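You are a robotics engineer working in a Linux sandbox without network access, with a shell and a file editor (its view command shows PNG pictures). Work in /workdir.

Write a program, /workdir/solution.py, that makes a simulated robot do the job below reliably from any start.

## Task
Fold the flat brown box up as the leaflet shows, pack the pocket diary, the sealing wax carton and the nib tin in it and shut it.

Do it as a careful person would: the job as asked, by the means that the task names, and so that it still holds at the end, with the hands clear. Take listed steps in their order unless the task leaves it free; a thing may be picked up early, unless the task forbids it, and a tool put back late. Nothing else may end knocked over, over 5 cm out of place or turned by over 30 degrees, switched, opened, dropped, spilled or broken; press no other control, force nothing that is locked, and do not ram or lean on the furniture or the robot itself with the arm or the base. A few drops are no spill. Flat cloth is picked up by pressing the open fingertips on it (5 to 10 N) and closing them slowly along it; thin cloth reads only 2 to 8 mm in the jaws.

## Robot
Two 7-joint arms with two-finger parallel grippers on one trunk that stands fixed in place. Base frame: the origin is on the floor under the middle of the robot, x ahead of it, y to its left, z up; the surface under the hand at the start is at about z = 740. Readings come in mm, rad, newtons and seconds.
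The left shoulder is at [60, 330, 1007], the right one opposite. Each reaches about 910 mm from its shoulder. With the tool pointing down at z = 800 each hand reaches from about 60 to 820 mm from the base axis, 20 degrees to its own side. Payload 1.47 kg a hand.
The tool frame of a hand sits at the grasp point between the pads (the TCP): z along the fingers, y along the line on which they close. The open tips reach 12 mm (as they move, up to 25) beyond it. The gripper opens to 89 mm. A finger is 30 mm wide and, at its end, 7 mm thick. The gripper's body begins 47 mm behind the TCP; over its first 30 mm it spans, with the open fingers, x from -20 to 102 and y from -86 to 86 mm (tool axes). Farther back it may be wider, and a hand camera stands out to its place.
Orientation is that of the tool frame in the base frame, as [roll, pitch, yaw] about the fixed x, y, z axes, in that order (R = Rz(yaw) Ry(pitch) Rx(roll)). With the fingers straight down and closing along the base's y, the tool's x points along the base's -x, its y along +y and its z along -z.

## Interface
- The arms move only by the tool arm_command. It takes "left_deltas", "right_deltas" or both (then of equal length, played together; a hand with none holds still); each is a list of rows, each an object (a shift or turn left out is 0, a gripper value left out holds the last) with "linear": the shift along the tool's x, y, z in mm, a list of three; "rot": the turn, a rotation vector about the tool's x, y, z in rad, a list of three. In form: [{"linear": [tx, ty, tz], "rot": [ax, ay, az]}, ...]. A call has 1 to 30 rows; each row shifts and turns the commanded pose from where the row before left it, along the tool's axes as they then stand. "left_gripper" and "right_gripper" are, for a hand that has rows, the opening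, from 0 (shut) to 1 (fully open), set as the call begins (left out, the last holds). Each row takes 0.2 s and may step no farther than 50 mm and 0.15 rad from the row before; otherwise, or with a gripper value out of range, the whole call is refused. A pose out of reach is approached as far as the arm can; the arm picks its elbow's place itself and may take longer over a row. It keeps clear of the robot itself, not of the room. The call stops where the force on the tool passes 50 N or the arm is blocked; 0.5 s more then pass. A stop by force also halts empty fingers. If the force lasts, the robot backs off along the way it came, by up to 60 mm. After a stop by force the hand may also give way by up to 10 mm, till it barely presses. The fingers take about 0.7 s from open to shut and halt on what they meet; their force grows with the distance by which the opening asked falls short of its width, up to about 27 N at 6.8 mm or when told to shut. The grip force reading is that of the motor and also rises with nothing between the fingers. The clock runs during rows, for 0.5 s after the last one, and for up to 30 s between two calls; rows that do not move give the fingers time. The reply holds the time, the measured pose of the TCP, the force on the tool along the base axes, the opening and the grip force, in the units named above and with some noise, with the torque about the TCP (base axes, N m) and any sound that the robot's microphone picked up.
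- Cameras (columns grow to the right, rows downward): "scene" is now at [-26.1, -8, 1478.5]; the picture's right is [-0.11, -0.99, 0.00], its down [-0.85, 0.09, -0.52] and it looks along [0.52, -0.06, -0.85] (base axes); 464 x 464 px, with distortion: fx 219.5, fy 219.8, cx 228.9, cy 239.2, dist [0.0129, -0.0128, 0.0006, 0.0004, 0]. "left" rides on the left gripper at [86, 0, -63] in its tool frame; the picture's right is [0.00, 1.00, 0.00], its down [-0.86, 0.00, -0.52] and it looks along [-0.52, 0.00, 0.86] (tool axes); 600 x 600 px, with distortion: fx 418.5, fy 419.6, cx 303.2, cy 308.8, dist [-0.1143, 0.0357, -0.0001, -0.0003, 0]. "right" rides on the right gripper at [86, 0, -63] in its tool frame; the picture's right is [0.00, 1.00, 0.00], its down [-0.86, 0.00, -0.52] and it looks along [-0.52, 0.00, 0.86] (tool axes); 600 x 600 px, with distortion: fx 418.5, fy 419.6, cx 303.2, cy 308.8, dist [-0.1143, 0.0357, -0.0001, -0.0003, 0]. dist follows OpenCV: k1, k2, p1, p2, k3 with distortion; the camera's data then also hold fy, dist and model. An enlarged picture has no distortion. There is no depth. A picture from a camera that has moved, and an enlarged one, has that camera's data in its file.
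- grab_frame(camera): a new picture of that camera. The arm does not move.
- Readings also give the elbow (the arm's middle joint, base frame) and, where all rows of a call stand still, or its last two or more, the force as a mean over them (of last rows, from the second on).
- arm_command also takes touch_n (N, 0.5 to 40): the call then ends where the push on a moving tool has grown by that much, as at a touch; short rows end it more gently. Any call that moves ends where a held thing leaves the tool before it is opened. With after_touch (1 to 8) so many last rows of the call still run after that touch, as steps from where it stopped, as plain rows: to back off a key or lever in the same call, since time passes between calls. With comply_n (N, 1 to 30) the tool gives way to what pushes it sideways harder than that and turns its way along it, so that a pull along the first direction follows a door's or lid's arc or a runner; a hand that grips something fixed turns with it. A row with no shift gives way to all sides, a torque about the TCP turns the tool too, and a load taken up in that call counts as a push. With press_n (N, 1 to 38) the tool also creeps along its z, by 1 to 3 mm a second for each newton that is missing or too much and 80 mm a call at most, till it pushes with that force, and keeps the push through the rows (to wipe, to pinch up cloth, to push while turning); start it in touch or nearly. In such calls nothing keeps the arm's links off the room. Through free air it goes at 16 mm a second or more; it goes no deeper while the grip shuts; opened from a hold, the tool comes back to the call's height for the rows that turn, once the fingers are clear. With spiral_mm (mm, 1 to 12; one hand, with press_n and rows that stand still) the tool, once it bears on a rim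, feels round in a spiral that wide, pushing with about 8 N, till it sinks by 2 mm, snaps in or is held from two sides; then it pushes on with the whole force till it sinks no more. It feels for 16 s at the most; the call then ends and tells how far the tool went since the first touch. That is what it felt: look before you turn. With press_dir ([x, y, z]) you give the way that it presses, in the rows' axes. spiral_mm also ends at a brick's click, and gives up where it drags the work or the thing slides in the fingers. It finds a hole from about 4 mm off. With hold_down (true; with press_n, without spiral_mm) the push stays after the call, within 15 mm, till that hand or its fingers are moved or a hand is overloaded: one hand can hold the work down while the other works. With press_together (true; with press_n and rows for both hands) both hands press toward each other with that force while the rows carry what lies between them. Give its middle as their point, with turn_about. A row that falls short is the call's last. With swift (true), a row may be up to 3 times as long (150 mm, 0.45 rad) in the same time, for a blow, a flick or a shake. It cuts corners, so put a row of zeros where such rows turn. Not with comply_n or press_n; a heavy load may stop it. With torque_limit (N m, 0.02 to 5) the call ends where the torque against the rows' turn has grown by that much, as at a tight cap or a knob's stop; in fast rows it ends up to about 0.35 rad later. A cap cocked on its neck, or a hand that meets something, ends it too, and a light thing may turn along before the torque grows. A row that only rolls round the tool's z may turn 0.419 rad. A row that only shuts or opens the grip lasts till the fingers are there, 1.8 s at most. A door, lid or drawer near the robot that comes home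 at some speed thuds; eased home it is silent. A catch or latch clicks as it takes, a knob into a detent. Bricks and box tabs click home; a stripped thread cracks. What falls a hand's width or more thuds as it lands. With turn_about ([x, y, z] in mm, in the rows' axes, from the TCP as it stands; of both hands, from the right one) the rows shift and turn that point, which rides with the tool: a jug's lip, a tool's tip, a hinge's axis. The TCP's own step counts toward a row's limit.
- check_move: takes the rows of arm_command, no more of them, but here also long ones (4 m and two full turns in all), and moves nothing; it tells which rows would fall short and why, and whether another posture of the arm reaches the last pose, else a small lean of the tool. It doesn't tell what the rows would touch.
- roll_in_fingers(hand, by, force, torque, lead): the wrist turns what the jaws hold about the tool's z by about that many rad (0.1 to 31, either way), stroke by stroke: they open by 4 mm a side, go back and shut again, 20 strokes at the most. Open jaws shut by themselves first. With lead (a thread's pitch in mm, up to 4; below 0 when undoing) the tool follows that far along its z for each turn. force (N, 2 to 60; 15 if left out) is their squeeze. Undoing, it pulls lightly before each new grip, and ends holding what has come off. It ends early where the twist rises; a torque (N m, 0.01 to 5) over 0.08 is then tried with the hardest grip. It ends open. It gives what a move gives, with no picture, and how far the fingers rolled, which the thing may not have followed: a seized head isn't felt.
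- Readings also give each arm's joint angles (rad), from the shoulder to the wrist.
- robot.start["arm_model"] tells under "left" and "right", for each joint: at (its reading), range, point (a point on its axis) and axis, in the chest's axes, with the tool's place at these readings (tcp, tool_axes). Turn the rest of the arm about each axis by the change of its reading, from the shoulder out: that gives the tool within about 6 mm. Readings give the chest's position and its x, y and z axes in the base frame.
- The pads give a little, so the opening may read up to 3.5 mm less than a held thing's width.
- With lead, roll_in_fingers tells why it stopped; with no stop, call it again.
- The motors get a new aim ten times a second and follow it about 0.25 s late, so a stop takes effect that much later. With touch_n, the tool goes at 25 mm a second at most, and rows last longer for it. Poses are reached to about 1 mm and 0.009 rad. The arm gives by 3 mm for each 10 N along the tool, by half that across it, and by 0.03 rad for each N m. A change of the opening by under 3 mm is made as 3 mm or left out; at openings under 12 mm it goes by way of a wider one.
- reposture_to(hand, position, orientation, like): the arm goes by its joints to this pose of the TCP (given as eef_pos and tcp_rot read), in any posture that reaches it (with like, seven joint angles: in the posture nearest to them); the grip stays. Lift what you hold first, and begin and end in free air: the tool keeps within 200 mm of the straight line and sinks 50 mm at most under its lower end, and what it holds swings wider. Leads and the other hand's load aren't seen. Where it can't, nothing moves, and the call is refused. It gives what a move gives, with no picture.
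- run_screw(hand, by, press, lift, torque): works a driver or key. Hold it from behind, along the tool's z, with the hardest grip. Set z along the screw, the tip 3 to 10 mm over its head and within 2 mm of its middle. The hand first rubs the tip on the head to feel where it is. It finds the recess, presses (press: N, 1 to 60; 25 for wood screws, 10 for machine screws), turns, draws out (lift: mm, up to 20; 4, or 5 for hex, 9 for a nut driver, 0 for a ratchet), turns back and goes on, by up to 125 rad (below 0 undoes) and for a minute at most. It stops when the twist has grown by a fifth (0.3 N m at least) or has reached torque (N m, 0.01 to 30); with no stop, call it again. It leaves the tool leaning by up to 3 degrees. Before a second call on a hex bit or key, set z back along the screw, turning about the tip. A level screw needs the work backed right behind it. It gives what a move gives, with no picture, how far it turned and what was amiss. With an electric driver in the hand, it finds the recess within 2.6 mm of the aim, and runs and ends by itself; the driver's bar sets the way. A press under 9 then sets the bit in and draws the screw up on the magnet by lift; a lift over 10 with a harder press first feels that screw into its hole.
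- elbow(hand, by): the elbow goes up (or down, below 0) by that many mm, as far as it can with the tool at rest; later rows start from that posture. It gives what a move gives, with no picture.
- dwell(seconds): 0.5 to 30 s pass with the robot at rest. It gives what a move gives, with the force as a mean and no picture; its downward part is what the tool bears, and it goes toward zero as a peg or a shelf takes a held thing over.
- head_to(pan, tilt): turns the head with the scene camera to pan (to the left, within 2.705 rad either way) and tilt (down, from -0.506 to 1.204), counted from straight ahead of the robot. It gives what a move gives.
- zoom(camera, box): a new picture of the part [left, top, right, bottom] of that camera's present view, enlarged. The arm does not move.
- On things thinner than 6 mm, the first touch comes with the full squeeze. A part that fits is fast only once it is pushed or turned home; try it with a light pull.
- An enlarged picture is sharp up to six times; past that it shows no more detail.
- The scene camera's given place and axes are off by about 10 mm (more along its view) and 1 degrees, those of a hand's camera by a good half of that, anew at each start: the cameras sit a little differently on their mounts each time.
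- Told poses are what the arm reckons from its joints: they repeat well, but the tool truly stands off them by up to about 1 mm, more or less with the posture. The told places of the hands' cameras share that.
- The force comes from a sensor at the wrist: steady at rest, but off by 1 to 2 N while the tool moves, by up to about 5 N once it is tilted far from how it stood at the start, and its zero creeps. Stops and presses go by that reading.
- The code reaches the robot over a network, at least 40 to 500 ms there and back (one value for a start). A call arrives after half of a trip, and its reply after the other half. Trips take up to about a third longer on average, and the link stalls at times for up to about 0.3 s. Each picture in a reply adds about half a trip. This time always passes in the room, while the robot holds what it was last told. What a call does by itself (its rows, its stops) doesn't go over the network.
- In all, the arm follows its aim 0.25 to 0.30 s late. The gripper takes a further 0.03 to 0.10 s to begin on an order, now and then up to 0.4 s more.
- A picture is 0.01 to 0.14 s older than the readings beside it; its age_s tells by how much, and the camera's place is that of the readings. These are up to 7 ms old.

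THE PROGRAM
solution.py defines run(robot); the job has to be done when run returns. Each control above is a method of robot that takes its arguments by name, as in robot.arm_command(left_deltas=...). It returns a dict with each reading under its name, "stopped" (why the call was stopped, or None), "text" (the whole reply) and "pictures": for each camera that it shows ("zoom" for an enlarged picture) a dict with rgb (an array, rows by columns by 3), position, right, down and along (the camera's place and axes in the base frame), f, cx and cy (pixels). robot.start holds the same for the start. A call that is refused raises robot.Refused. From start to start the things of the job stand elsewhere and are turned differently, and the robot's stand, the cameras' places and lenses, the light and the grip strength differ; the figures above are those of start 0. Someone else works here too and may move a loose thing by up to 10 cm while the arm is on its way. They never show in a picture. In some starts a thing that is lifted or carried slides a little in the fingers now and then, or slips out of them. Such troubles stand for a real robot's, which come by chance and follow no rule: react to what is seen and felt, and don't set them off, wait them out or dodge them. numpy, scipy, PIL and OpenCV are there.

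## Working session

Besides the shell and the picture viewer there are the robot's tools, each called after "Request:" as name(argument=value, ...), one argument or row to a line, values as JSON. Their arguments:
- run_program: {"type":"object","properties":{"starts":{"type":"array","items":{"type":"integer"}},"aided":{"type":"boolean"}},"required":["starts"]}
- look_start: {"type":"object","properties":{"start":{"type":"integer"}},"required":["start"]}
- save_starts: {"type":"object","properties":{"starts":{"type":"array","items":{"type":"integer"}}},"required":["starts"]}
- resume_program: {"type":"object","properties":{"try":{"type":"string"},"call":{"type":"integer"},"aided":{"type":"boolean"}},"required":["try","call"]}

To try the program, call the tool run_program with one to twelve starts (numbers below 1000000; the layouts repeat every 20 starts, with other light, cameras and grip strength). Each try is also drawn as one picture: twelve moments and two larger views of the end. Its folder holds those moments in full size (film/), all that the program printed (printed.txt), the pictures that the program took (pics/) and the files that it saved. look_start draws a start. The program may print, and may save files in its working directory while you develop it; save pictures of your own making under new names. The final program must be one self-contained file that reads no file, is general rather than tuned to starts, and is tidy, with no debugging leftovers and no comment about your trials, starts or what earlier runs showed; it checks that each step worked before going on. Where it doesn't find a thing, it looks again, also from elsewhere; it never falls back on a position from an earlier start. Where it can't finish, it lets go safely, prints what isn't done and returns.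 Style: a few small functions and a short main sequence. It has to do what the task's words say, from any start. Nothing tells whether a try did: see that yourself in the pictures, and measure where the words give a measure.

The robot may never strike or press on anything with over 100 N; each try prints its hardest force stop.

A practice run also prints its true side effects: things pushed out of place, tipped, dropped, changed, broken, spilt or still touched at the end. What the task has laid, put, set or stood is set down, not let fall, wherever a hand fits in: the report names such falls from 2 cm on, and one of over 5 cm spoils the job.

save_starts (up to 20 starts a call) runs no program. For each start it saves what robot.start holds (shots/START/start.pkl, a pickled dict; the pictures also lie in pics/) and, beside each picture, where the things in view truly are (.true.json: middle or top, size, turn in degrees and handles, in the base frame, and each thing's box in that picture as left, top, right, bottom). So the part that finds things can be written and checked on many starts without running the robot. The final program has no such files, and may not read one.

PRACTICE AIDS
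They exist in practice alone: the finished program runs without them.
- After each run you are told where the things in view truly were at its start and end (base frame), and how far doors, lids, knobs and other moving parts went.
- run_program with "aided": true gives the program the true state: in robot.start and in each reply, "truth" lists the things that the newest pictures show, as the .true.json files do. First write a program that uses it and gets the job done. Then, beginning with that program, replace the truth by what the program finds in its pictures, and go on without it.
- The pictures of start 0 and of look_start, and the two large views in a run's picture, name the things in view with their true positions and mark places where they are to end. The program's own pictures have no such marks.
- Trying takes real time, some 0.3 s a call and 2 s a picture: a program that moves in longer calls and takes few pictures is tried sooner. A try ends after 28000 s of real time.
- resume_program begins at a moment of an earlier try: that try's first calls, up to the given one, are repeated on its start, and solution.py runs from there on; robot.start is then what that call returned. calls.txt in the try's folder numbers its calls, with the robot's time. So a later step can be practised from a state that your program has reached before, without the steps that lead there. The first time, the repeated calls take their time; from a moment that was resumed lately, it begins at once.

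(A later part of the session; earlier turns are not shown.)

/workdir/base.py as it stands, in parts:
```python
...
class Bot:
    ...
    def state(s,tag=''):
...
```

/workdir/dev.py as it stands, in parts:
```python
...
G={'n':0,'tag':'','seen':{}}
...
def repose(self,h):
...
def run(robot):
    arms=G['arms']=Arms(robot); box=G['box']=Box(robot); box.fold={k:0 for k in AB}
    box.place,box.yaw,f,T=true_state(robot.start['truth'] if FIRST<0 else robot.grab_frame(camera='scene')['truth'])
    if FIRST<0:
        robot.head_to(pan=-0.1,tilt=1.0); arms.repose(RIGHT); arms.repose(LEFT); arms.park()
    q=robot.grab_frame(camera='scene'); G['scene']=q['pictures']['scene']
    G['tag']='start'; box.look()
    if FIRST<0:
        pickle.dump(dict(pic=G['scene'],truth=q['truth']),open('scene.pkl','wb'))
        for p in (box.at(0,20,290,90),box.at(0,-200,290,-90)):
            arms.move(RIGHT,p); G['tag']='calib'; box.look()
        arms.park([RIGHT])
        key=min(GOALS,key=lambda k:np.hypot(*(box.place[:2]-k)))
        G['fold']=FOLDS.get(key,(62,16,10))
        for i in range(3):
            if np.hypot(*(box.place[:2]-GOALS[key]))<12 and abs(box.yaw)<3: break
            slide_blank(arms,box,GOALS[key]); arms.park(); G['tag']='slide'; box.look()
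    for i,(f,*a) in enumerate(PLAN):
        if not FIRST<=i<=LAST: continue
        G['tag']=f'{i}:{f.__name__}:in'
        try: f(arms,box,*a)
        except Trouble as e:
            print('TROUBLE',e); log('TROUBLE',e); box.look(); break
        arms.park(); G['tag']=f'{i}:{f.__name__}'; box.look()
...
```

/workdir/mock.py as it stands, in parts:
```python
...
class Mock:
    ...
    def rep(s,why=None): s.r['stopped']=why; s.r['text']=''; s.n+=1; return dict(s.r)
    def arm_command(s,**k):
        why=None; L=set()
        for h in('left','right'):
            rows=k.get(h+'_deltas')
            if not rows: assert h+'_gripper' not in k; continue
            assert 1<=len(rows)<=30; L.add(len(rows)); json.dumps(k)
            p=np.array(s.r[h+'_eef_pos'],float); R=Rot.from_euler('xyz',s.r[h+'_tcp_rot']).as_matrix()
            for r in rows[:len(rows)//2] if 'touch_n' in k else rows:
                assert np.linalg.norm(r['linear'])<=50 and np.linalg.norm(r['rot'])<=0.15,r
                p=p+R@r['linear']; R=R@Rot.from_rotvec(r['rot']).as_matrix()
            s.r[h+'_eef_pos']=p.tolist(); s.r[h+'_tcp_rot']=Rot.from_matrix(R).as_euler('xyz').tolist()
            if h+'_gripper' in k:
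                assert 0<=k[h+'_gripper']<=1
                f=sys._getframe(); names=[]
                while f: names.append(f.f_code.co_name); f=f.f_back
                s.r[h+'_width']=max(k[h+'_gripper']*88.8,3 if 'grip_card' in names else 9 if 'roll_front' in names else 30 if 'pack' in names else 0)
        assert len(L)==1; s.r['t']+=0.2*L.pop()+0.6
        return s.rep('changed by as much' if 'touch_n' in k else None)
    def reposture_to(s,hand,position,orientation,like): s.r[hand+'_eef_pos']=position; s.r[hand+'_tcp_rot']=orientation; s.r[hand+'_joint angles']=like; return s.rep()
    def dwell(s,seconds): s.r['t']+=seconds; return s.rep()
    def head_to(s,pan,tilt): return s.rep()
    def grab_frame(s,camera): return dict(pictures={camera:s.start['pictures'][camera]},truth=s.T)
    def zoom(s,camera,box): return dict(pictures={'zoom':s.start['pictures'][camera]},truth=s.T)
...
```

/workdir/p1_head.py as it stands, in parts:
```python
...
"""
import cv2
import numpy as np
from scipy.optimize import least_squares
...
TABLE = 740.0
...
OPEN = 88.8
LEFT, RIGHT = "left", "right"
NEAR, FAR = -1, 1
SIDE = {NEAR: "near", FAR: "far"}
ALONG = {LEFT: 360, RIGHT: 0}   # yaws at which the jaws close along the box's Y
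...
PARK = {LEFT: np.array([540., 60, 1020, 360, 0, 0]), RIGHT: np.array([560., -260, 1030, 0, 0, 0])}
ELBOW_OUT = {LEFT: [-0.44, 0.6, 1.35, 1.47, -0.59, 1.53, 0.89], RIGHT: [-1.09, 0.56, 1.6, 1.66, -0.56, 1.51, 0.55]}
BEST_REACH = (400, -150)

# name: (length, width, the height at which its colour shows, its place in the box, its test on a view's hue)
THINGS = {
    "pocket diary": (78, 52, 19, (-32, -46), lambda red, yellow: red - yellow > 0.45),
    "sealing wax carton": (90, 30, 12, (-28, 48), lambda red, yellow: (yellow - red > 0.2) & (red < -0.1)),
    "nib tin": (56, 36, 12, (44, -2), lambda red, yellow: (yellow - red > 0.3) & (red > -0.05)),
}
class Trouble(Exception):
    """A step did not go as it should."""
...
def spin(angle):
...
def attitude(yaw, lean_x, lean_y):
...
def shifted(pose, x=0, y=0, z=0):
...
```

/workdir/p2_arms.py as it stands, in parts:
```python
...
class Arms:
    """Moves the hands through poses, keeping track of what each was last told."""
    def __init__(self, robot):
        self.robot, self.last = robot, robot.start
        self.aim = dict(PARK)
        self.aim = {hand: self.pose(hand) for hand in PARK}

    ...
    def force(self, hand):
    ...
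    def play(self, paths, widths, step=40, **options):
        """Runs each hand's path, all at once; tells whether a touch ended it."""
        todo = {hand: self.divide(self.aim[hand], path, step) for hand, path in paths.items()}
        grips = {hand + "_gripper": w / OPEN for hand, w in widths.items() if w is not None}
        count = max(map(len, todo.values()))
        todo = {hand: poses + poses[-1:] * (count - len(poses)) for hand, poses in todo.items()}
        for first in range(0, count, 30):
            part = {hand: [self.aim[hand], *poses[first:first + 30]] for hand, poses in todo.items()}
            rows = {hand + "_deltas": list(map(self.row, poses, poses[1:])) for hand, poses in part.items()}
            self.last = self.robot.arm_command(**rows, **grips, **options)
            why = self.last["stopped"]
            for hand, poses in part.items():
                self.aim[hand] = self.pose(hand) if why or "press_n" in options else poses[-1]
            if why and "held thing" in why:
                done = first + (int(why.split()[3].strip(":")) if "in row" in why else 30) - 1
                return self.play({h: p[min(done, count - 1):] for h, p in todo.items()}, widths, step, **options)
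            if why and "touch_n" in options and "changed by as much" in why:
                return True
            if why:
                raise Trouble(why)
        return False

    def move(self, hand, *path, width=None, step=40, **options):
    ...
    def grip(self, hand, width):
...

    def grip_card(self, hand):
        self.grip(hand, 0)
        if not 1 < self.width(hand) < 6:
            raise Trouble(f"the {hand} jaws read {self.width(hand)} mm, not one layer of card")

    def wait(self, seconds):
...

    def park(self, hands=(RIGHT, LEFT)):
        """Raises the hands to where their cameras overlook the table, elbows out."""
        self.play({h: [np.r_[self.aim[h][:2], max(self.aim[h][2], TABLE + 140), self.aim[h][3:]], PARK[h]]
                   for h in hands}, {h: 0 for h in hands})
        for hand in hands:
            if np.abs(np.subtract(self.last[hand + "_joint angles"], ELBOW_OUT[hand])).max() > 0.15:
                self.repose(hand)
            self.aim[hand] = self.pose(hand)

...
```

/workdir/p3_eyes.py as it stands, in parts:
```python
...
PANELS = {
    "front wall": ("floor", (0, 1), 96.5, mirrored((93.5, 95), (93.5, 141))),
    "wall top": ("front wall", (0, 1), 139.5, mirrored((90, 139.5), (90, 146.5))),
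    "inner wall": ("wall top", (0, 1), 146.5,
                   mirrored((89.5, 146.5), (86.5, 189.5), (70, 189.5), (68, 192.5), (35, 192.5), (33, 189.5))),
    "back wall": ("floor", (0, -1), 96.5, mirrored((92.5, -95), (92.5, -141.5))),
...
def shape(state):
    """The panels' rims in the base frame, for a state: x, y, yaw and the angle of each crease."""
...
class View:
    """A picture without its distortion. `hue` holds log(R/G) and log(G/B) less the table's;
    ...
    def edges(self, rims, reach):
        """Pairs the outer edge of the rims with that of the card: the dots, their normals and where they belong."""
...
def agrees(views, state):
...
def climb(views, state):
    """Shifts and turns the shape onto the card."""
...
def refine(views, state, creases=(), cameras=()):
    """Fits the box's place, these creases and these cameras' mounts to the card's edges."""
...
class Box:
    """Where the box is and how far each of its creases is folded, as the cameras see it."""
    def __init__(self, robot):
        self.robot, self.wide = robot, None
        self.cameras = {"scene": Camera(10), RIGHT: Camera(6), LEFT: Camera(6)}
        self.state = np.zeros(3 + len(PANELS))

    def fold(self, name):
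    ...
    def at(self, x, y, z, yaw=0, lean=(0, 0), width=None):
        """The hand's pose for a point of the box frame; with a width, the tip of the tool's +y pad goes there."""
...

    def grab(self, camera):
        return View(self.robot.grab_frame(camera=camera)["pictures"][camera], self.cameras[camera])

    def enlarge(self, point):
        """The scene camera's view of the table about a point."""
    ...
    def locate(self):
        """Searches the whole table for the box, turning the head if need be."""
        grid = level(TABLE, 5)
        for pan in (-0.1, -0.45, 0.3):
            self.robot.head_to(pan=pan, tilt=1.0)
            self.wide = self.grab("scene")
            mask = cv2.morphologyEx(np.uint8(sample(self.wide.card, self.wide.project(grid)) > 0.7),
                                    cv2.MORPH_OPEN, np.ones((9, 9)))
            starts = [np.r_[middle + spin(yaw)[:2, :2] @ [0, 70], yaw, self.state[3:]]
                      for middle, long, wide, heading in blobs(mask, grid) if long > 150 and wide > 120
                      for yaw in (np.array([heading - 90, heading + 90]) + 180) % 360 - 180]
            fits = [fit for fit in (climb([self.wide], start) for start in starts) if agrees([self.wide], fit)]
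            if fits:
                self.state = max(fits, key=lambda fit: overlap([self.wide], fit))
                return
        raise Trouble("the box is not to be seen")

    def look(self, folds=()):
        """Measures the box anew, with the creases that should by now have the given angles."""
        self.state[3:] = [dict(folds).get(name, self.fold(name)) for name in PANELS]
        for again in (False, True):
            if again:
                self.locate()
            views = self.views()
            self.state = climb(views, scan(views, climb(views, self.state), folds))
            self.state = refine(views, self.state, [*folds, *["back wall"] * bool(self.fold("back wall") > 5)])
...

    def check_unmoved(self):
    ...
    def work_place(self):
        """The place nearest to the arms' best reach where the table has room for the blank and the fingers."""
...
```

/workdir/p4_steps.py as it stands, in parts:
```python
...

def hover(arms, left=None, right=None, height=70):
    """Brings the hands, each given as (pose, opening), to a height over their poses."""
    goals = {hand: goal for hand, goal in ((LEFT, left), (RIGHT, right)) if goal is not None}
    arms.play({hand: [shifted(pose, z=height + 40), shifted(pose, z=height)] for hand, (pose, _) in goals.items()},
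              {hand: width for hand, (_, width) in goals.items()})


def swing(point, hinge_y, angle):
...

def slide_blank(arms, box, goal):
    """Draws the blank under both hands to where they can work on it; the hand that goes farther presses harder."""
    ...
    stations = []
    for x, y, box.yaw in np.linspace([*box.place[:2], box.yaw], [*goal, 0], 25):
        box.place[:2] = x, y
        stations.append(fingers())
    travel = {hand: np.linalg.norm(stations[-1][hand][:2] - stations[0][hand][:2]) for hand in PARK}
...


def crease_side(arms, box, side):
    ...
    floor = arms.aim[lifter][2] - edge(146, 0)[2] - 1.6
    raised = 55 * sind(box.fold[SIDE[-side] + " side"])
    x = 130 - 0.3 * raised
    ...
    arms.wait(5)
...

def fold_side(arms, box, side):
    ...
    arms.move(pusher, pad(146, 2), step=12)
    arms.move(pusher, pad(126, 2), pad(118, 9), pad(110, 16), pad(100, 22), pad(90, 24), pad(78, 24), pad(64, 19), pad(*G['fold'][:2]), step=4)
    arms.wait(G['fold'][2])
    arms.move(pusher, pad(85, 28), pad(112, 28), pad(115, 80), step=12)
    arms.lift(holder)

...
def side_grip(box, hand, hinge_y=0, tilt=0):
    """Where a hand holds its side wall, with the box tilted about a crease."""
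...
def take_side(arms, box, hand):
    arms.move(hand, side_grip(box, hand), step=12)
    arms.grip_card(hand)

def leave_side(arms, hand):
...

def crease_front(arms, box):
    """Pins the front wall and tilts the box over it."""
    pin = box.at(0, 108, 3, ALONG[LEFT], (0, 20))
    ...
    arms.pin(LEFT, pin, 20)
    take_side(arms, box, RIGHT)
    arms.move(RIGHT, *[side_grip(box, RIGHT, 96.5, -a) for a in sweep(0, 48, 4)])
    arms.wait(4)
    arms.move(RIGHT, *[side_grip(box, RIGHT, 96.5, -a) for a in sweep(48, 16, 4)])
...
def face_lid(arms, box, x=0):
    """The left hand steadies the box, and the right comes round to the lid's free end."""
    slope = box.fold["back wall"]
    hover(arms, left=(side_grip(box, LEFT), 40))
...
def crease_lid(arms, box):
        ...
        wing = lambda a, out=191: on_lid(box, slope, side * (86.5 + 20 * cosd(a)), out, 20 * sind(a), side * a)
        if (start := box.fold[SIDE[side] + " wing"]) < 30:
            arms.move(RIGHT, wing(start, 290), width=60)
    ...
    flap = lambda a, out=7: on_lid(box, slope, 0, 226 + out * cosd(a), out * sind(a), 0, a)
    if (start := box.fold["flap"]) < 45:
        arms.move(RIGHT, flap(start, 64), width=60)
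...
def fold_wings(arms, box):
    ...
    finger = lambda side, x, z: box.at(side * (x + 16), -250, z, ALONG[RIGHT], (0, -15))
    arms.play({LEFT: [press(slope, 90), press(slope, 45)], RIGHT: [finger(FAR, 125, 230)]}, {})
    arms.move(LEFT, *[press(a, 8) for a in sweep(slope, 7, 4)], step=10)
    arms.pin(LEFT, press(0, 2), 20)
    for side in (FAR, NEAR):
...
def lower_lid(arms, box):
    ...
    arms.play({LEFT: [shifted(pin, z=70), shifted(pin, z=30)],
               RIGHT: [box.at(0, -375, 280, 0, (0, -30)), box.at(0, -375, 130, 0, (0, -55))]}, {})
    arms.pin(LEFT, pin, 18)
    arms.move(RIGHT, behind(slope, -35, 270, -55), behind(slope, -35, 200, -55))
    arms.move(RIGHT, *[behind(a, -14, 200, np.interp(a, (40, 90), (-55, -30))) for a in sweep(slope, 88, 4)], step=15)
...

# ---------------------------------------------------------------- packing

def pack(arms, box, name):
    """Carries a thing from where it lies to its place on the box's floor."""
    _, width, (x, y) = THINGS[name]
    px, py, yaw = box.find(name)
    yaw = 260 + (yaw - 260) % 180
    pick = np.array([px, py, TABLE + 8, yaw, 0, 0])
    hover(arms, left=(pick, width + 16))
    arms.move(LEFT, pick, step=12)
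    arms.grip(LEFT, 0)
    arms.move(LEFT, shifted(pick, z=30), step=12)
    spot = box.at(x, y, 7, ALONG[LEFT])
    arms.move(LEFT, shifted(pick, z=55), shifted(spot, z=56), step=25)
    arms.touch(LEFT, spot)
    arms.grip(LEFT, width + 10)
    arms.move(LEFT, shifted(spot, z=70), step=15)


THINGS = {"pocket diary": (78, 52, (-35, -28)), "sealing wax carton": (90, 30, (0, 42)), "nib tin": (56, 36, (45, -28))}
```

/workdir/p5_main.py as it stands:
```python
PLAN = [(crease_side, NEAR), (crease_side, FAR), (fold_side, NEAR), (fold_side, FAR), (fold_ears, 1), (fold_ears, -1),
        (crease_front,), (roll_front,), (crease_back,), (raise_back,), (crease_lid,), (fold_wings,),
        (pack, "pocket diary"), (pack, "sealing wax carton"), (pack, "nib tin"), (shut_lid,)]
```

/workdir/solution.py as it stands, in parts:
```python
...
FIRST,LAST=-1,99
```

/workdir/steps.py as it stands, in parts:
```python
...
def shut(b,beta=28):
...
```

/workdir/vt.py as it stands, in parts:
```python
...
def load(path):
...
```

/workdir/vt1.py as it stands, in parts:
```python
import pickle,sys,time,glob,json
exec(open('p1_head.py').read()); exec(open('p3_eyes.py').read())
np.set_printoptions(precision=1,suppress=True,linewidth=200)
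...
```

```bash
cd /workdir && cp p2_arms.py old/p2_v2.py && cp p3_eyes.py old/p3_v2.py && cp p4_steps.py old/p4_v2.py && cp dev.py old/dev_v2.py && python3 - <<'E'
import re
def sub(f,*pairs):
    s=open(f).read()
    for a,b in pairs:
        assert s.count(a)==1,(f,a,s.count(a)); s=s.replace(a,b)
    open(f,'w').write(s)
sub('p1_head.py',
('import cv2\n','from contextlib import suppress\n\nimport cv2\n'),
('BEST_REACH = (400, -150)\n','BEST_REACH = (400, -150)\nATTEMPTS = 4\n'))
sub('p2_arms.py',
('''        self.robot, self.last = robot, robot.start
''','''        self.robot, self.last, self.held = robot, robot.start, {}
'''),
('''        count = max(map(len, todo.values()))
''','''        self.held = {hand: width for hand, width in self.held.items() if widths.get(hand) is None}
        count = max(map(len, todo.values()))
'''),
('''            if why and "held thing" in why:
''','''            if any(self.width(hand) < width / 2 for hand, width in self.held.items()):
                raise Trouble("what was held has slipped out of the fingers")
            if why and "held thing" in why:
'''),
('''    def grip_card(self, hand):
        self.grip(hand, 0)
        if not 1 < self.width(hand) < 6:
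            raise Trouble(f"the {hand} jaws read {self.width(hand)} mm, not one layer of card")
''','''    def grasp(self, hand, least=1, most=6):
        """Shuts the jaws on something of a known thickness, by default one layer of card."""
        self.grip(hand, 0)
        self.held[hand] = self.width(hand)
        if not least < self.width(hand) < most:
            raise Trouble(f"the {hand} jaws read {self.width(hand)} mm, not {least} to {most}")
'''),
('''    def park(self, hands=(RIGHT, LEFT)):
''','''    def let_go(self):
        """Sets down or releases whatever is held, and draws the hands back."""
        for hand in list(self.held):
            del self.held[hand]
            if self.width(hand) > 15:
                self.move(hand, np.r_[self.aim[hand][:2], TABLE, self.aim[hand][3:]], step=3, touch_n=3)
            self.grip(hand, min(self.width(hand) + 16, OPEN))
        for hand in PARK:
            if self.aim[hand][2] < TABLE + 250:
                back = shifted(self.aim[hand], *-80 * attitude(*self.aim[hand][3:])[:, 2])
                self.move(hand, back, shifted(back, z=50), step=10)

    def park(self, hands=(RIGHT, LEFT)):
'''))
sub('p3_eyes.py',
('''        self.robot, self.wide = robot, None
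''','''        self.robot, self.wide, self.home = robot, None, None
'''),
('''            fits = [fit for fit in (climb([self.wide], start) for start in starts) if agrees([self.wide], fit)]
''','''            fits = [climb([self.wide], start) for start in starts]
            fits = [fit for fit in fits if self.wide.edges(shape(fit), 3)[0].sum() > 100]
'''),
('''    def grab(self, camera):
''','''    def local(self, point):
        return spin(-self.state[2])[:2, :2] @ (point[:2] - self.state[:2])

    def grab(self, camera):
'''),
('''    def look(self, folds=()):
''','''    def calibrate(self, more=()):
        """Fits the cameras' mounts along with the box's place."""
        views = [*self.views(), *more]
        self.state = refine(views, climb(views, self.state), cameras=list(self.cameras.values()))

    def look(self, folds=()):
'''))
s=open('p4_steps.py').read()
s=re.sub(r'box\.fold\[([^\]]*\][^\]]*|[^\]]*)\]',lambda m:m.group(0),s)
s=s.replace('box.fold[SIDE[-side] + " side"]','box.fold(SIDE[-side] + " side")').replace('box.fold[SIDE[side] + " wing"]','box.fold(SIDE[side] + " wing")').replace('box.fold["back wall"]','box.fold("back wall")').replace('box.fold["flap"]','box.fold("flap")')
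s=s.replace('arms.grip_card(','arms.grasp(').replace('hover(arms, ','hover(arms, box, ')
s=s[:s.index('# ---------------------------------------------------------------- packing')]
open('p4_steps.py','w').write(s)
sub('p4_steps.py',
('''def hover(arms, box, left=None, right=None, height=70):
    """Brings the hands, each given as (pose, opening), to a height over their poses."""
''','''def hover(arms, box, left=None, right=None):
    """Brings the hands, each given as (pose, opening), over their poses, and sees that the box is still there."""
'''),
('''[shifted(pose, z=height + 40), shifted(pose, z=height)]''','''[shifted(pose, z=110), shifted(pose, z=70)]'''),
('''              {hand: width for hand, (_, width) in goals.items()})
''','''              {hand: width for hand, (_, width) in goals.items()})
    box.check_unmoved()
'''),
('def slide_blank(arms, box, goal):','def slide_blank(arms, box):'),
('''    for x, y, box.yaw in np.linspace([*box.place[:2], box.yaw], [*goal, 0], 25):
        box.place[:2] = x, y
''','''    for box.state[:3] in np.linspace(box.state[:3], box.home, 25):
'''),
('''pad(78, 24), pad(64, 19), pad(*G['fold'][:2]), step=4)
    arms.wait(G['fold'][2])
''','''pad(78, 24), pad(64, 19),
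              pad(61.5, 13.5), step=4)
    arms.wait(20)
'''),
('''def crease_front(arms, box):
''','''def drag_box(arms, box):
    """Draws the box back to the work place by a side wall."""
    hover(arms, box, left=(side_grip(box, LEFT), 40))
    take_side(arms, box, LEFT)
    box.state[:3] = box.home
    arms.move(LEFT, side_grip(box, LEFT), step=8)
    leave_side(arms, LEFT)


def crease_front(arms, box):
'''),
('''    take_side(arms, box, RIGHT)
    box.look()
''','''    take_side(arms, box, RIGHT)
    box.look({"far side": 89})
'''),
('''RIGHT: [finger(FAR, 125, 230)]}, {})
''','''RIGHT: [finger(FAR, 125, 230)]}, {})
    box.check_unmoved()
'''),
('''box.at(0, -375, 130, 0, (0, -55))]}, {})
''','''box.at(0, -375, 130, 0, (0, -55))]}, {})
    box.check_unmoved()
'''),
('''    box.look()
    arms.move(LEFT, claw(62''','''    box.look({"back wall": 90, "lid": 72, "near back ear": 90, "far back ear": 90})
    arms.move(LEFT, claw(62'''))
open('p4_steps.py','a').write('''# ---------------------------------------------------------------- packing

def search(arms, box, name):
    """Where a thing lies: looks beside the box, into it, and then from other places."""
    def views():
        yield box.enlarge(box.at(0, 380, 0))
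        yield from box.views()
        for x, y in ((0, 220), (-180, 220), (-180, 0)):
            arms.move(LEFT, shifted(PARK[LEFT], x, y, -40), width=OPEN)
            yield box.grab(LEFT)

    for view in views():
        if (place := view.spot(name)) is not None:
            return place
    raise Trouble(f"the {name} is not to be seen")


def close_in(arms, box, name):
    """Follows a thing with the hand's camera until two views agree; gives the pose in which to grip it."""
    place, yaw = search(arms, box, name), 340
    for _ in range(ATTEMPTS):
        yaw += (place[2] - yaw + 90) % 180 - 90
        arms.move(LEFT, np.r_[place[:2] + 30 * spin(yaw)[:2, 0], TABLE + 125, yaw, 0, 0], width=OPEN)
        earlier, place = place, box.grab(LEFT).spot(name)
        if place is None:
            break
        twist = (place[2] - yaw + 90) % 180 - 90
        if np.hypot(*(place - earlier)[:2]) < 6 and abs(twist) < 5:
            return np.r_[place[:2], TABLE + 8, yaw + twist, 0, 0]
    raise Trouble(f"the {name} is not where it seemed to be")


def lies_inside(box, name, place):
    length, width = THINGS[name][:2]
    reach = abs(spin(place[2] - box.state[2])[:2, :2]) @ [length, width] / 2
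    return max(abs(box.local(place)) + reach) < 84


def pack(arms, box, name):
    """Carries a thing to its place on the box's floor, no higher than it has to."""
    _, width, _, place, _ = THINGS[name]
    pick = close_in(arms, box, name)
    arms.move(LEFT, shifted(pick, z=60), width=width + 18)
    if arms.move(LEFT, pick, step=5, touch_n=6):
        raise Trouble(f"something is in the way of the fingers at the {name}")
    arms.grasp(LEFT, width - 5, width + 4)
    spot = box.at(*place, 7, ALONG[LEFT])
    height = lambda pose: np.interp(max(abs(box.local(pose))), (150, 185), (50, 25))
    arms.move(LEFT, *[shifted(pose, z=height(pose)) for pose in np.linspace(pick, spot, 16)], step=25)
    box.check_unmoved()
    arms.move(LEFT, shifted(spot, z=-10), step=3, touch_n=3)
    arms.grip(LEFT, width + 10)
    arms.move(LEFT, shifted(spot, z=70), step=15)
    arms.park()
    if not lies_inside(box, name, search(arms, box, name)):
        raise Trouble(f"the {name} does not lie well in the box")


''')
open('p5_main.py','w').write('''# ---------------------------------------------------------------- the job

def survey(arms, box):
    """Views the blank from more sides, to learn how the cameras truly sit."""
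    views = []
    for hand, poses in {RIGHT: [(0, 20, 290, 90), (0, -200, 290, -90)], LEFT: [(60, 150, 130, 360)]}.items():
        for pose in poses:
            arms.move(hand, box.at(*pose))
            views.append(box.grab(hand))
        arms.park([hand])
    box.check_unmoved()
    box.calibrate(views)


def both(name, *angles):
    return {f"{side} {name}": angles for side in SIDE.values()}


# (what is to be done, the step, its arguments, {crease: (the angle it usually leaves, the least that will do)})
PLAN = [
    ("survey the blank", survey, (), {}),
    ("crease the near side", crease_side, (NEAR,), {"near side": (16, 10)}),
    ("crease the far side", crease_side, (FAR,), {"far side": (16, 10)}),
    ("raise the near side", fold_side, (NEAR,), {"near side": (82, 70)}),
    ("raise the far side", fold_side, (FAR,), {"far side": (82, 70)}),
    ("fold the front ears in", fold_ears, (1,), both("front ear", 79, 60)),
    ("fold the back ears in", fold_ears, (-1,), both("back ear", 79, 60)),
    ("crease the front wall", crease_front, (), {"front wall": (18, 11)}),
    ("roll the front wall over and lock it", roll_front, (), {
        "front wall": (89, 80), "wall top": (86, 70), "inner wall": (93, 75),
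        **both("side", 89, 75), **both("front ear", 90, 0)}),
    ("crease the back wall", crease_back, (), {"back wall": (18, 11)}),
    ("raise the back wall", raise_back, (), {"back wall": (33, 24), "lid": (4, -10)}),
    ("crease the lid's wings and flap", crease_lid, (), {**both("wing", 42, 30), "flap": (60, 45)}),
    ("fold the lid's wings in", fold_wings, (), {**both("wing", 93, 78), "back wall": (29, 0), "lid": (0, -10)}),
    *[(f"pack the {name}", pack, (name,), {}) for name in THINGS],
    ("shut the lid", shut_lid, (), {"back wall": (88, 80), "lid": (92, 85), "flap": (87, 0)}),
]


def prepare(arms, box):
    """Clears the view, finds the blank and picks the place to work in."""
    for hand in (RIGHT, LEFT):
        arms.repose(hand)
    arms.park()
    box.locate()
    box.calibrate()
    box.home = np.r_[box.work_place(), 0]


def bring(arms, box):
    """Puts the box in the work place, unless it is there; a locked box needs less room."""
    leeway = 15 if box.fold("wall top") < 45 else 45
    for _ in range(ATTEMPTS):
        off = box.state[:3] - box.home
        if max(np.hypot(*off[:2]), 3 * abs(off[2])) < leeway:
            return
        (slide_blank if box.fold("near side") < 60 else drag_box)(arms, box)
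        arms.park()
        box.look()


def carry_out(arms, box, step, arguments, folds):
    """Repeats a step until it is seen to have worked."""
    for _ in range(ATTEMPTS):
        try:
            bring(arms, box)
            step(arms, box, *arguments)
            worked = True
        except (Trouble, arms.robot.Refused) as trouble:
            print(f"Letting go and looking again: {trouble}")
            arms.let_go()
            worked = False
        arms.park()
        box.look({name: usual for name, (usual, _) in folds.items()})
        if all(box.fold(name) > least for name, (_, least) in folds.items()) if folds else worked:
            return
    raise Trouble(f"{ATTEMPTS} attempts failed")


def run(robot):
    arms, box, todo = Arms(robot), Box(robot), list(PLAN)
    try:
        prepare(arms, box)
        while todo:
            carry_out(arms, box, *todo[0][1:])
            del todo[0]
        print("The box is folded, packed and shut.")
    except (Trouble, robot.Refused) as trouble:
        with suppress(Trouble, robot.Refused):
            arms.let_go()
            arms.park()
        print(f"Stopped: {trouble}. Not done: {'; '.join(task for task, *_ in todo)}.")
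''')
E
python3 vt7.py | head -22 | cut -c1-150; grep -n "box.fold\[" p4_steps.py
```

```text
0 [ 12.6 -11.4   0.5] [ 5.6  6.1 -0.3] [ 414.6 -188.9   -7.3] goal [ 400. -155.] [11. 22.]
1 [ 23.1 -28.5  -0.4] [  0.3 -15.6  -1.3] [ 455.3 -184.6    4.7] goal [ 410. -150.] [ 8. 23.]
2 [12.7 17.5  1.3] [ 6.7 -2.5  0.5] [ 602.7 -214.5  -31.5] goal [ 515. -150.] [11. 20.]
3 [-9.   5.7 -0.2] [ 4.2 -1.3  0.3] [ 514.2 -172.3  -10.7] goal [ 410. -150.] [10. 24.]
4 [ 1.  23.6 -1. ] [ 8.2  2.7 -0.2] [ 454.2 -181.3  -13.2] goal [ 400. -150.] [19. 26.]
5 [ 0.6  2.6 -0.2] [ 5.5 -1.2  0.4] [ 511.5 -190.2    5.4] goal [ 415. -170.] [ 7. 20.]
6 [-4.5  9.3 -0.1] [ 5.5 -5.4 -0.1] [432.5 -96.4  -8.1] goal [ 400. -150.] [ 8. 24.]
7 [-4.7  2.2 -0.8] [ 3.6 -0.4 -0.4] [ 436.6 -216.4   -3.4] goal [ 385. -180.] [ 7. 22.]
8 [17.2  2.4  0.1] [ 9.  -4.3 -0.3] [ 443.  -205.3   -4.3] goal [ 400. -150.] [12. 19.]
9 [ 24.8 -17.6   0.4] [ 6.8 -5.9  0.7] [ 418.8 -197.9    5.7] goal [ 400. -150.] [ 8. 21.]
10 [ 3.6 30.4 -0.7] [15.  18.2  0.3] [538.  -89.8 -10.7] goal [ 475. -150.] [ 7. 19.]
11 [ -5.4 -17.5   0.6] [-0.9 -2.3 -0.2] [ 409.1 -164.3    9.8] goal [ 400. -150.] [10. 22.]
12 [ 17.3 -19.6  -0.6] [ 0.2 -1.4 -0.2] [509.2 -95.4  19.8] goal [ 460. -150.] [ 7. 22.]
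13 [ 1.8 -8.4 -0.1] [ 9.1 -2.7 -0.1] [ 438.1 -219.7  -14.1] goal [ 370. -205.] [11. 24.]
14 [ 6.2 22.1 -1. ] [ 4.3 -3.1  0.1] [ 453.3 -161.1  -30.9] goal [ 400. -150.] [13. 27.]
15 [-1.7 -8.9 -0.1] [ 5.2 -5.1 -0.8] [ 509.2 -266.1   -4.8] goal [ 410. -165.] [12. 25.]
16 [13.5  0.8 -0.2] [7.7 1.3 0.5] [ 420.7 -132.7  -23.5] goal [ 400. -150.] [ 7. 23.]
17 [-13.9   6.6  -1.4] [ 7.8 -0.3 -0.4] [ 558.8 -149.3  -16.4] goal [ 465. -150.] [ 8. 22.]
18 [  1.9 -14.6  -1.3] [10.1 -5.3 -0.9] [ 595.1 -269.3   12.1] goal [ 520. -170.] [ 6. 19.]
19 [19.1  3.2 -1.2] [ 9.3 -4.7 -0.7] [ 429.3 -130.7   -3.7] goal [ 400. -150.] [13. 24.]
040_start0 [ 11.7 -13.9  -0.2] [-1.  -2.1 -0.2] [ 1.1  1.3 -0.2] goal [ 400. -170.] [11. 22.] [14. 24.] [15. 23.] 1.2
   11:fold_wings pocket diary None None [ 4.7  6.7 -0.8]
```

```bash
cd /workdir && ls runs/040_start0/pics | head -12; ls runs/040_start0/pics | wc -l; du -sh runs/040_start0 runs; df -h . | tail -1; cat runs/040_start0/pics/$(ls runs/040_start0/pics | grep zoom | grep json | head -1); echo; cat runs/040_start0/pics/$(ls runs/040_start0/pics | grep left | grep json | sed -n 2p); grep -n "zoom\|grab" runs/040_start0/calls.txt | head; grep LOOK runs/040_start0/log.txt | cut -c1-200
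```

```text
000_left.json
000_left.png
000_right.json
000_right.png
000_scene.json
000_scene.png
007_scene.json
007_scene.png
008_zoom.json
008_zoom.png
009_right.json
009_right.png
140
92M	runs/040_start0
807M	runs
/dev/vda        252G  2.5G   79G   3% /
{"position": [-24.4, -7.7, 1480.2], "right": [-0.0989, -0.9951, 0.0], "down": [-0.8365, 0.0831, -0.5416], "along": [0.5389, -0.0535, -0.8407], "f": 608.0, "cx": 71.8, "cy": 227.2, "age_s": 0.038}
{"position": [626.4, 59.1, 1108.4], "right": [-0.0037, -1.0, -0.0022], "down": [-0.8591, 0.002, 0.5118], "along": [-0.5117, 0.0037, -0.8591], "f": 418.5, "cx": 303.2, "cy": 308.8, "fy": 419.6, "dist": [-0.1143, 0.0357, -0.0001, -0.0003, 0], "model": "radial", "age_s": 0.033}5:5 12.8 s grab_frame
6:6 13.3 s zoom
7:7 13.9 s grab_frame
8:8 14.4 s grab_frame
10:10 18.2 s zoom
11:11 18.7 s grab_frame
12:12 19.2 s grab_frame
14:14 25.4 s zoom
15:15 25.8 s grab_frame
16:16 26.3 s grab_frame
LOOK start t12 [ 409. -195.] -7.2
LOOK calib t18 [ 409. -195.] -7.2
LOOK calib t25 [ 409. -195.] -7.2
LOOK slide t53 [ 401. -168.] -1.1
LOOK 0:crease_side t96 [ 400. -168.] -1.1
LOOK 1:crease_side t139 [ 401. -167.] -1.1 Sf=16
LOOK 2:fold_side t175 [ 402. -167.] -0.3 Sf=16
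LOOK 3:fold_side t212 [ 402. -168.] -0.8 Sf=80
LOOK 4:fold_ears t258 [ 402. -168.] -0.3 Eff=80 Sf=78
LOOK 5:fold_ears t308 [ 403. -169.] -0.3 Ebf=78 Eff=80 Sf=78
LOOK 6:crease_front t348 [ 403. -171.] -0.8 Ebf=78 Eff=80 Sf=81 F=18
LOOK 7:roll_front:in t358 [ 403. -171.] -0.3 Ebf=78 Eff=80 Sf=89 F=18 Ebn=80 Efn=78 Sn=76
LOOK 7:roll_front t422 [ 403. -171.] -0.8 Ebf=78 Eff=90 Sf=90 F=89 I=89 Ebn=80 Efn=78 Sn=76 T=90
LOOK 8:crease_back t472 [ 402. -172.] -0.8 B=19 Ebf=78 Eff=90 Sf=88 F=89 I=99 Ebn=80 Efn=78 Sn=76 T=80
LOOK 9:raise_back t517 [ 402. -172.] -0.8 B=33 Ebf=82 Eff=90 Sf=88 F=89 I=99 L=5 Ebn=80 Efn=78 Sn=76 T=80
LOOK 10:crease_lid t606 [ 402. -172.] -0.8 B=33 Ebf=81 Eff=90 Sf=88 Wf=42 Fl=60 F=89 I=99 L=4 Ebn=80 Efn=78 Sn=76 T=80
LOOK 11:fold_wings t667 [ 403. -173.] -0.8 B=33 Ebf=80 Eff=90 Sf=88 Wf=94 Fl=60 F=89 I=99 Ebn=80 Efn=78 Sn=76 T=80
LOOK 12:pack t694 [ 403. -173.] -0.8 B=33 Ebf=80 Eff=90 Sf=88 Wf=94 Fl=60 F=89 I=99 Ebn=80 Efn=78 Sn=76 T=80
LOOK 13:pack t717 [ 403. -173.] -0.8 B=33 Ebf=80 Eff=90 Sf=88 Wf=94 Fl=60 F=89 I=99 Ebn=80 Efn=78 Sn=76 T=80
LOOK 14:pack t743 [ 403. -173.] -0.8 B=33 Ebf=80 Eff=90 Sf=88 Wf=94 Fl=60 F=89 I=99 Ebn=80 Efn=78 Sn=76 T=80
LOOK 15:shut_lid:in t779 [ 404. -173.] -0.8 B=91 Ebf=90 Eff=90 Sf=88 Wf=94 Fl=60 F=89 I=99 L=72 Ebn=90 Efn=90 Sn=76 Wn=96 T=80
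LOOK 15:shut_lid t801 [ 404. -172.] -0.8 B=90 Ebf=90 Eff=90 Sf=89 Wf=94 Fl=89 F=89 I=99 L=91 Ebn=90 Efn=90 Sn=76 Wn=96 T=80
```

```bash
cd /workdir && cat > dev.py <<'E'


# ================= development harness =================
import json, sys, time
def log(*a):
    with open('log.txt','a') as f: print(*a,file=f)
np.set_printoptions(precision=1,suppress=True,linewidth=200)
SH={'left side':'far side','right side':'near side','front wall':'front wall','wall top':'wall top','inner wall':'inner wall','back wall':'back wall','lid':'lid','lid flap':'flap','left lid wing':'far wing','right lid wing':'near wing','left front ear':'far front ear','right front ear':'near front ear','left back ear':'far back ear','right back ear':'near back ear'}
AB={'far side':'Sf','near side':'Sn','front wall':'F','wall top':'T','inner wall':'I','back wall':'B','lid':'L','flap':'Fl','far wing':'Wf','near wing':'Wn','far front ear':'Eff','near front ear':'Efn','far back ear':'Ebf','near back ear':'Ebn'}
G={'n':0,'T':{},'t':0,'box':None}
class Proxy:
    def __init__(s,r): s.r=r; s.start=r.start; s.Refused=r.Refused
    def __getattr__(s,k):
        def call(**a):
            q=getattr(s.r,k)(**a); G['n']+=1; G['t']=q.get('t',G['t'])
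            if k in('zoom','grab_frame'): G['T'].update({t['name']:t for t in q.get('truth',[])})
            return q
        return call
def truth():
    T=G['T']
    if 'flat brown box' not in T: return None,{}
    b=T['flat brown box']; yaw=b['yaw']%360-180
    return np.array([*b['centre'][:2],yaw]),{SH[n[15:]]:t['now'] for n,t in T.items() if 'now' in t}
def report(tag,box,folds=()):
    p,f=truth(); st=box.state
    log(tag,f"c{G['n']} t{G['t']:.0f}",st[:3],'' if p is None else f'err{st[:3]-p}',*[f"{AB[k]}={box.fold(k):.0f}"+(f"/{f[k]:.0f}" if k in f else '') for k in PANELS if k in folds])
def wrap(name):
    old=getattr(Box,name)
    def new(box,*a):
        G['T']={}; G['box']=box
        try: return old(box,*a)
        finally: report(name.upper() if name!='check_unmoved' else '  check',box,a[0] if a and name=='look' else ())
    setattr(Box,name,new)
for n in('look','locate','calibrate','check_unmoved'): wrap(n)
_spot=View.spot
def spot(v,name):
    p=_spot(v,name); t=G['T'].get(name); e=''
    if t and p is not None: d=p-[*t['centre'][:2],t['yaw']]; d[2]=(d[2]+90)%180-90; e=f"err{d} z{t['centre'][2]:.0f}"
    log(f"  spot c{G['n']}",name,v.position,p,e); return p
View.spot=spot
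_play=Arms.play
def play(self,paths,widths,step=40,**o):
    f=sys._getframe(1)
    while f.f_code.co_name in('move','grip','grasp','play','touch','pin','lift','hover'): f=f.f_back
    try: return _play(self,paths,widths,step,**o)
    finally:
        b=G['box']; st=b.state if b else np.zeros(3); R=spin(st[2]); s=''
        for h in paths:
            p=self.pose(h); e=p-self.aim[h]
            s+=f" {h[0].upper()}{R.T@(p[:3]-[*st[:2],TABLE])}F{R.T@self.force(h)}w{self.width(h)}"+(f' ERR{e}' if np.abs(e).max()>3 else '')
        snd=[l for l in self.last['text'].split('\n') if l.strip() and not l.startswith(('left','right','chest','head','t:')) and 'of its own' not in l and 'stopped: no' not in l and 'joints allow' not in l and 'changed by as much' not in l]
        log(f"  {f.f_code.co_name}:{f.f_lineno}{s}",*snd)
Arms.play=play
_repose=Arms.repose
def repose(self,h):
    q=self.last[h+'_joint angles']; _repose(self,h); log('  repose',h,q,'->',self.last[h+'_joint angles'],self.last['stopped'])
Arms.repose=repose
_print=print
def print(*a,**k):
    _print(*a,**k)
    if not k: log('PRINT',*a)
_carry=carry_out
def carry_out(arms,box,step,arguments,folds):
    i=[p[1:3] for p in ALL].index((step,arguments))
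    log(f"STEP {i} {step.__name__}{arguments} c{G['n']}")
    with open('states.txt','a') as f: _print(json.dumps(dict(step=i,call=G['n'],state=box.state.round(2).tolist(),home=box.home.tolist(),cams={k:[c.mount.round(3).tolist(),c.table.round(4).tolist()] for k,c in box.cameras.items()})),file=f)
    _carry(arms,box,step,arguments,folds)
_prepare=prepare
def prepare(arms,box):
    if not RESUME: _prepare(arms,box); log('HOME',box.home); return
    G['box']=box; G['n']=RESUME['call']; box.state=np.array(RESUME['state']); box.home=np.array(RESUME['home'])
    for k,(m,t) in RESUME['cams'].items(): box.cameras[k].mount=np.array(m); box.cameras[k].table=np.float32(t)
    box.wide=box.grab('scene')
    if 'before' in globals(): before(arms,box)
_run=run
ALL=list(PLAN)
def run(robot):
    PLAN[:]=ALL[RESUME['step'] if RESUME else 0:LAST+1]
    if RESUME and 't' in robot.start and 'left_eef_pos' in robot.start: _run(Proxy(robot))
    else:
        p=Proxy(robot)
        if RESUME: p.start=robot.dwell(seconds=0.5)
        _run(p)
E
cat > mk <<'E'
#!/bin/bash
# ./mk [LAST [RUN STEP [extra.py]]]
cd /workdir; cat p1_head.py p2_arms.py p3_eyes.py p4_steps.py p5_main.py dev.py $4 > solution.py; echo "LAST=${1:-99}" >> solution.py
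if [ -n "$2" ]; then L=$(grep "\"step\": $3," runs/$2/states.txt | head -1); echo "RESUME=$L" >> solution.py; echo $L | cut -c1-30; else echo "RESUME=None" >> solution.py; fi
python3 -c "import solution"
E
cat > mkfinal <<'E'
#!/bin/bash
cd /workdir; cat p1_head.py p2_arms.py p3_eyes.py p4_steps.py p5_main.py > solution.py; python3 -c "import solution"; wc -l solution.py
E
chmod +x mkfinal; tail -c 60 p1_head.py | cat -A | tail -4;  tail -c 60 p2_arms.py | cat -A | tail -4; tail -c 60 p3_eyes.py | cat -A | tail -3; printf '\n\n' >> p3_eyes.py; ./mk
python3 - <<'E'
s=open('/workdir/mock.py').read()
s=s.replace("'grip_card' in names else 9 if 'roll_front' in names else 30 if 'pack' in names else 0","'grasp' in names and 'pack' not in names else 9 if 'roll_front' in names and h=='left' else WID() if 'pack' in names and 'park' not in names else 0")
s=s.replace("return s.rep('changed by as much' if 'touch_n' in k else None)","return s.rep('changed by as much' if k.get('touch_n',6)!=6 else None)")
s=s[:s.index("    def grab_frame")]+'''    def grab_frame(s,camera): return dict(pictures={camera:WIDE if camera=='scene' else LOOK()['pics'][camera]},truth=list(LOOK()['truth'].values()))
    def zoom(s,camera,box): return dict(pictures={'zoom':LOOK()['pics']['scene']},truth=list(LOOK()['truth'].values()))
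R='/workdir/runs/040_start0/'
WIDE=pickle.load(open(R+'scene.pkl','rb'))['pic']; L=[pickle.load(open(f,'rb')) for f in sorted(glob.glob(R+'look*.pkl'))]; L={l['tag'].split(':')[0]+(':in' if l['tag'].endswith(':in') else ''):l for l in L}
def frames():
    f=sys._getframe(); o={}
    while f: o[f.f_code.co_name]=f; f=f.f_back
    return o
def WID(): return frames()['pack'].f_locals['width']
def LOOK():
    F=frames()
    if 'carry_out' not in F: return L['start']
    i=F['carry_out'].f_locals['i']-1
    if i<0: return L['start' if 'slide_blank' in F else 'slide']
    name=F['carry_out'].f_locals['step'].__name__
    if name in F and 'look' in F: return L[f'{i}:in']
    if name in F and not ('search' in F and 'close_in' not in F): i-=1
    return L[str(i) if i>=0 else 'slide']
if __name__=='__main__':
    sys.path.insert(0,'/workdir'); os.makedirs('/tmp/mock',exist_ok=True); os.chdir('/tmp/mock'); os.system('rm -f log.txt states.txt')
    import solution; m=Mock(); solution.run(m); print(m.n,'calls',m.r['t'])
'''
open('/workdir/mock.py','w').write(s)
E
time python3 mock.py; grep -v "^  [a-z_]*:[0-9]" /tmp/mock/log.txt | cut -c1-170
```

```text
ce(start, end, int(np.ceil(abs(end - start) / step)) + 1)$
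$
$
like=ELBOW_OUT[hand])$
        self.aim[hand] = PARK[hand]$
$
$
turn grid[np.unravel_index(cost.argmin(), cost.shape)][:2]$
$
The box is folded, packed and shut.
286 calls 672.1999999999996
  repose right [1.445, -0.497, -0.852, 2.084, -0.372, 1.412, -2.423] -> [-1.09, 0.56, 1.6, 1.66, -0.56, 1.51, 0.55] None
  repose left [1.587, -0.473, -1.203, 2.147, -0.471, 1.216, -2.543] -> [-0.44, 0.6, 1.35, 1.47, -0.59, 1.53, 0.89] None
LOCATE c5 t1 [ 420.7 -208.9   -7.4] err[ 11.7 -13.9  -0.4]
CALIBRATE c8 t1 [ 408.  -197.1   -7.4] err[-1.  -2.1 -0.4]
HOME [ 400. -170.    0.]
STEP 0 survey() c8
  check c12 t3 [ 408.  -197.1   -7.4] err[-1.  -2.1 -0.4]
LOOK c22 t22 [ 399.7 -169.5   -1.4] err[-1.3 -1.5 -0.4]
  check c33 t37 [ 399.7 -169.5   -1.4] err[-1.3 -1.5 -0.4]
CALIBRATE c36 t37 [ 399.1 -169.5   -1.5] err[-1.9 -1.5 -0.5]
LOOK c40 t38 [ 399.1 -169.5   -1.5] err[-1.9 -1.5 -0.5]
STEP 1 crease_side(-1,) c40
  check c44 t42 [ 399.1 -169.5   -1.5] err[-1.9 -1.5 -0.5]
LOOK c62 t74 [ 398.1 -168.9   -1.3] err[-1.9 -0.9 -0.3] Sn=16
STEP 2 crease_side(1,) c62
  check c66 t78 [ 398.1 -168.9   -1.3] err[-1.9 -0.9 -0.3]
LOOK c84 t111 [ 399.3 -167.8   -1.2] err[-1.7 -0.8 -0.2] Sf=14/16
STEP 3 fold_side(-1,) c84
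  check c88 t115 [ 399.3 -167.8   -1.2] err[-1.7 -0.8 -0.2]
LOOK c102 t159 [ 400.5 -168.1   -0.6] err[-1.5 -1.1 -0.6] Sn=78
STEP 4 fold_side(1,) c102
  check c106 t163 [ 400.5 -168.1   -0.6] err[-1.5 -1.1 -0.6]
LOOK c120 t208 [ 400.1 -169.7   -0.7] err[-1.9 -1.7  0.3] Sf=81/80
STEP 5 fold_ears(1,) c120
  check c124 t210 [ 400.1 -169.7   -0.7] err[-1.9 -1.7  0.3]
LOOK c143 t244 [ 400.9 -169.5   -0.6] err[-1.1 -1.5 -0.6] Efn=77 Eff=78/80
STEP 6 fold_ears(-1,) c143
  check c147 t247 [ 400.9 -169.5   -0.6] err[-1.1 -1.5 -0.6]
LOOK c166 t281 [ 401.1 -170.    -0.6] err[-1.9 -1.  -0.6] Ebn=79 Ebf=78/78
STEP 7 crease_front() c166
  check c170 t285 [ 401.1 -170.    -0.6] err[-1.9 -1.  -0.6]
LOOK c187 t314 [ 401.8 -171.7   -0.7] err[-1.2 -0.7  0.3] F=18/18
STEP 8 roll_front() c187
  check c191 t318 [ 401.8 -171.7   -0.7] err[-1.2 -0.7  0.3]
LOOK c196 t320 [ 401.2 -172.1   -0.6] err[-1.8 -1.1 -0.6] Sf=81/89
  check c200 t322 [ 401.2 -172.1   -0.6] err[-1.8 -1.1  0.4]
LOOK c231 t369 [ 401.3 -172.3   -0.8] err[-1.7 -1.3  0.2] F=88/89 T=85/90 I=93/89 Sn=90 Sf=91/90 Efn=90 Eff=90/90
STEP 9 crease_back() c231
  check c235 t373 [ 401.3 -172.3   -0.8] err[-1.7 -1.3  0.2]
LOOK c252 t405 [ 400.5 -173.    -0.7] err[-1.5 -1.   0.3] B=18/19
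STEP 10 raise_back() c252
  check c256 t409 [ 400.5 -173.    -0.7] err[-1.5 -1.   0.3]
LOOK c272 t442 [ 400.  -173.    -0.8] err[-2.  -1.   0.2] B=33/33 L=5/5
STEP 11 crease_lid() c272
  check c276 t446 [ 400.  -173.    -0.8] err[-2.  -1.   0.2]
LOOK c310 t507 [ 399.8 -173.1   -1. ] err[-2.2 -1.1  0. ] Fl=57/60 Wn=41 Wf=40/42
STEP 12 fold_wings() c310
  check c314 t510 [ 399.8 -173.1   -1. ] err[-2.2 -1.1  0. ]
LOOK c335 t556 [ 401.3 -174.4   -0.8] err[-1.7 -1.4  0.2] B=25 L=3/2 Wn=95 Wf=94/94
STEP 13 pack('pocket diary',) c335
  spot c336 pocket diary [ -24.4   -7.7 1480.2] None 
  spot c339 pocket diary [ -24.4   -7.7 1480.2] None 
  spot c339 pocket diary [ 645.3 -258.7 1117.7] None 
  spot c339 pocket diary [ 628.8   53.9 1092.8] [465.3 253.5 158.2] err[ 2.3  2.5 -0.8] z752
  spot c341 pocket diary [ 628.8   53.9 1092.8] [465.3 253.5 158.2] err[ 2.3  2.5 -0.8] z752
  check c349 t571 [ 401.3 -174.4   -0.8] err[-1.7 -1.4  0.2]
  spot c354 pocket diary [ -24.4   -7.7 1480.2] [ 366. -201.  180.] err[-3.  0.  1.] z751
LOOK c358 t581 [ 401.4 -174.4   -0.8] err[-1.6 -1.4  0.2]
STEP 14 pack('sealing wax carton',) c358
  spot c359 sealing wax carton [ -24.4   -7.7 1480.2] None 
  spot c362 sealing wax carton [ -24.4   -7.7 1480.2] None 
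  spot c362 sealing wax carton [ 645.8 -258.7 1117.6] None 
  spot c362 sealing wax carton [ 627.2   60.1 1107.8] [433.9 184.9 159. ] err[-2.1  3.9 -0. ] z752
  spot c364 sealing wax carton [ 627.2   60.1 1107.8] [433.9 184.9 159. ] err[-2.1  3.9 -0. ] z752
  check c371 t592 [ 401.4 -174.4   -0.8] err[-1.6 -1.4  0.2]
  spot c376 sealing wax carton [ -24.4   -7.7 1480.2] [ 403.  -133.5    0. ] err[-0.  -1.5  1. ] z751
LOOK c380 t602 [ 401.4 -174.6   -0.8] err[-1.6 -1.6  0.2]
STEP 15 pack('nib tin',) c380
  spot c381 nib tin [ -24.4   -7.7 1480.2] None 
  spot c384 nib tin [ -24.4   -7.7 1480.2] None 
  spot c384 nib tin [ 645.8 -258.6 1117.7] None 
  spot c384 nib tin [ 626.3   59.7 1106.6] [408.7 118.2 159.1] err[-2.3  1.2  0.1] z752
  spot c386 nib tin [ 626.3   59.7 1106.6] [408.7 118.2 159.1] err[-2.3  1.2  0.1] z752
  check c393 t613 [ 401.4 -174.6   -0.8] err[-1.6 -1.6  0.2]
  spot c398 nib tin [ -24.4   -7.7 1480.2] [ 450.  -204.5  180. ] err[ 2.  -3.5  1. ] z751
LOOK c402 t623 [ 401.5 -174.5   -0.8] err[-1.5 -1.5  0.2]
STEP 16 shut_lid() c402
  check c406 t626 [ 401.5 -174.5   -0.8] err[-1.5 -1.5  0.2]
LOOK c421 t656 [ 405.4 -175.    -1.8] err[ 1.4 -2.  -0.8] B=91/91 L=75/72 Ebn=90/90 Ebf=90/90
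LOOK c431 t672 [ 402.  -172.8   -1.1] err[-2.  -0.8 -0.1] B=89/90 L=89/91 Fl=87/89
PRINT The box is folded, packed and shut.
real	0m13.140s
user	0m13.983s
sys	0m0.996s
```

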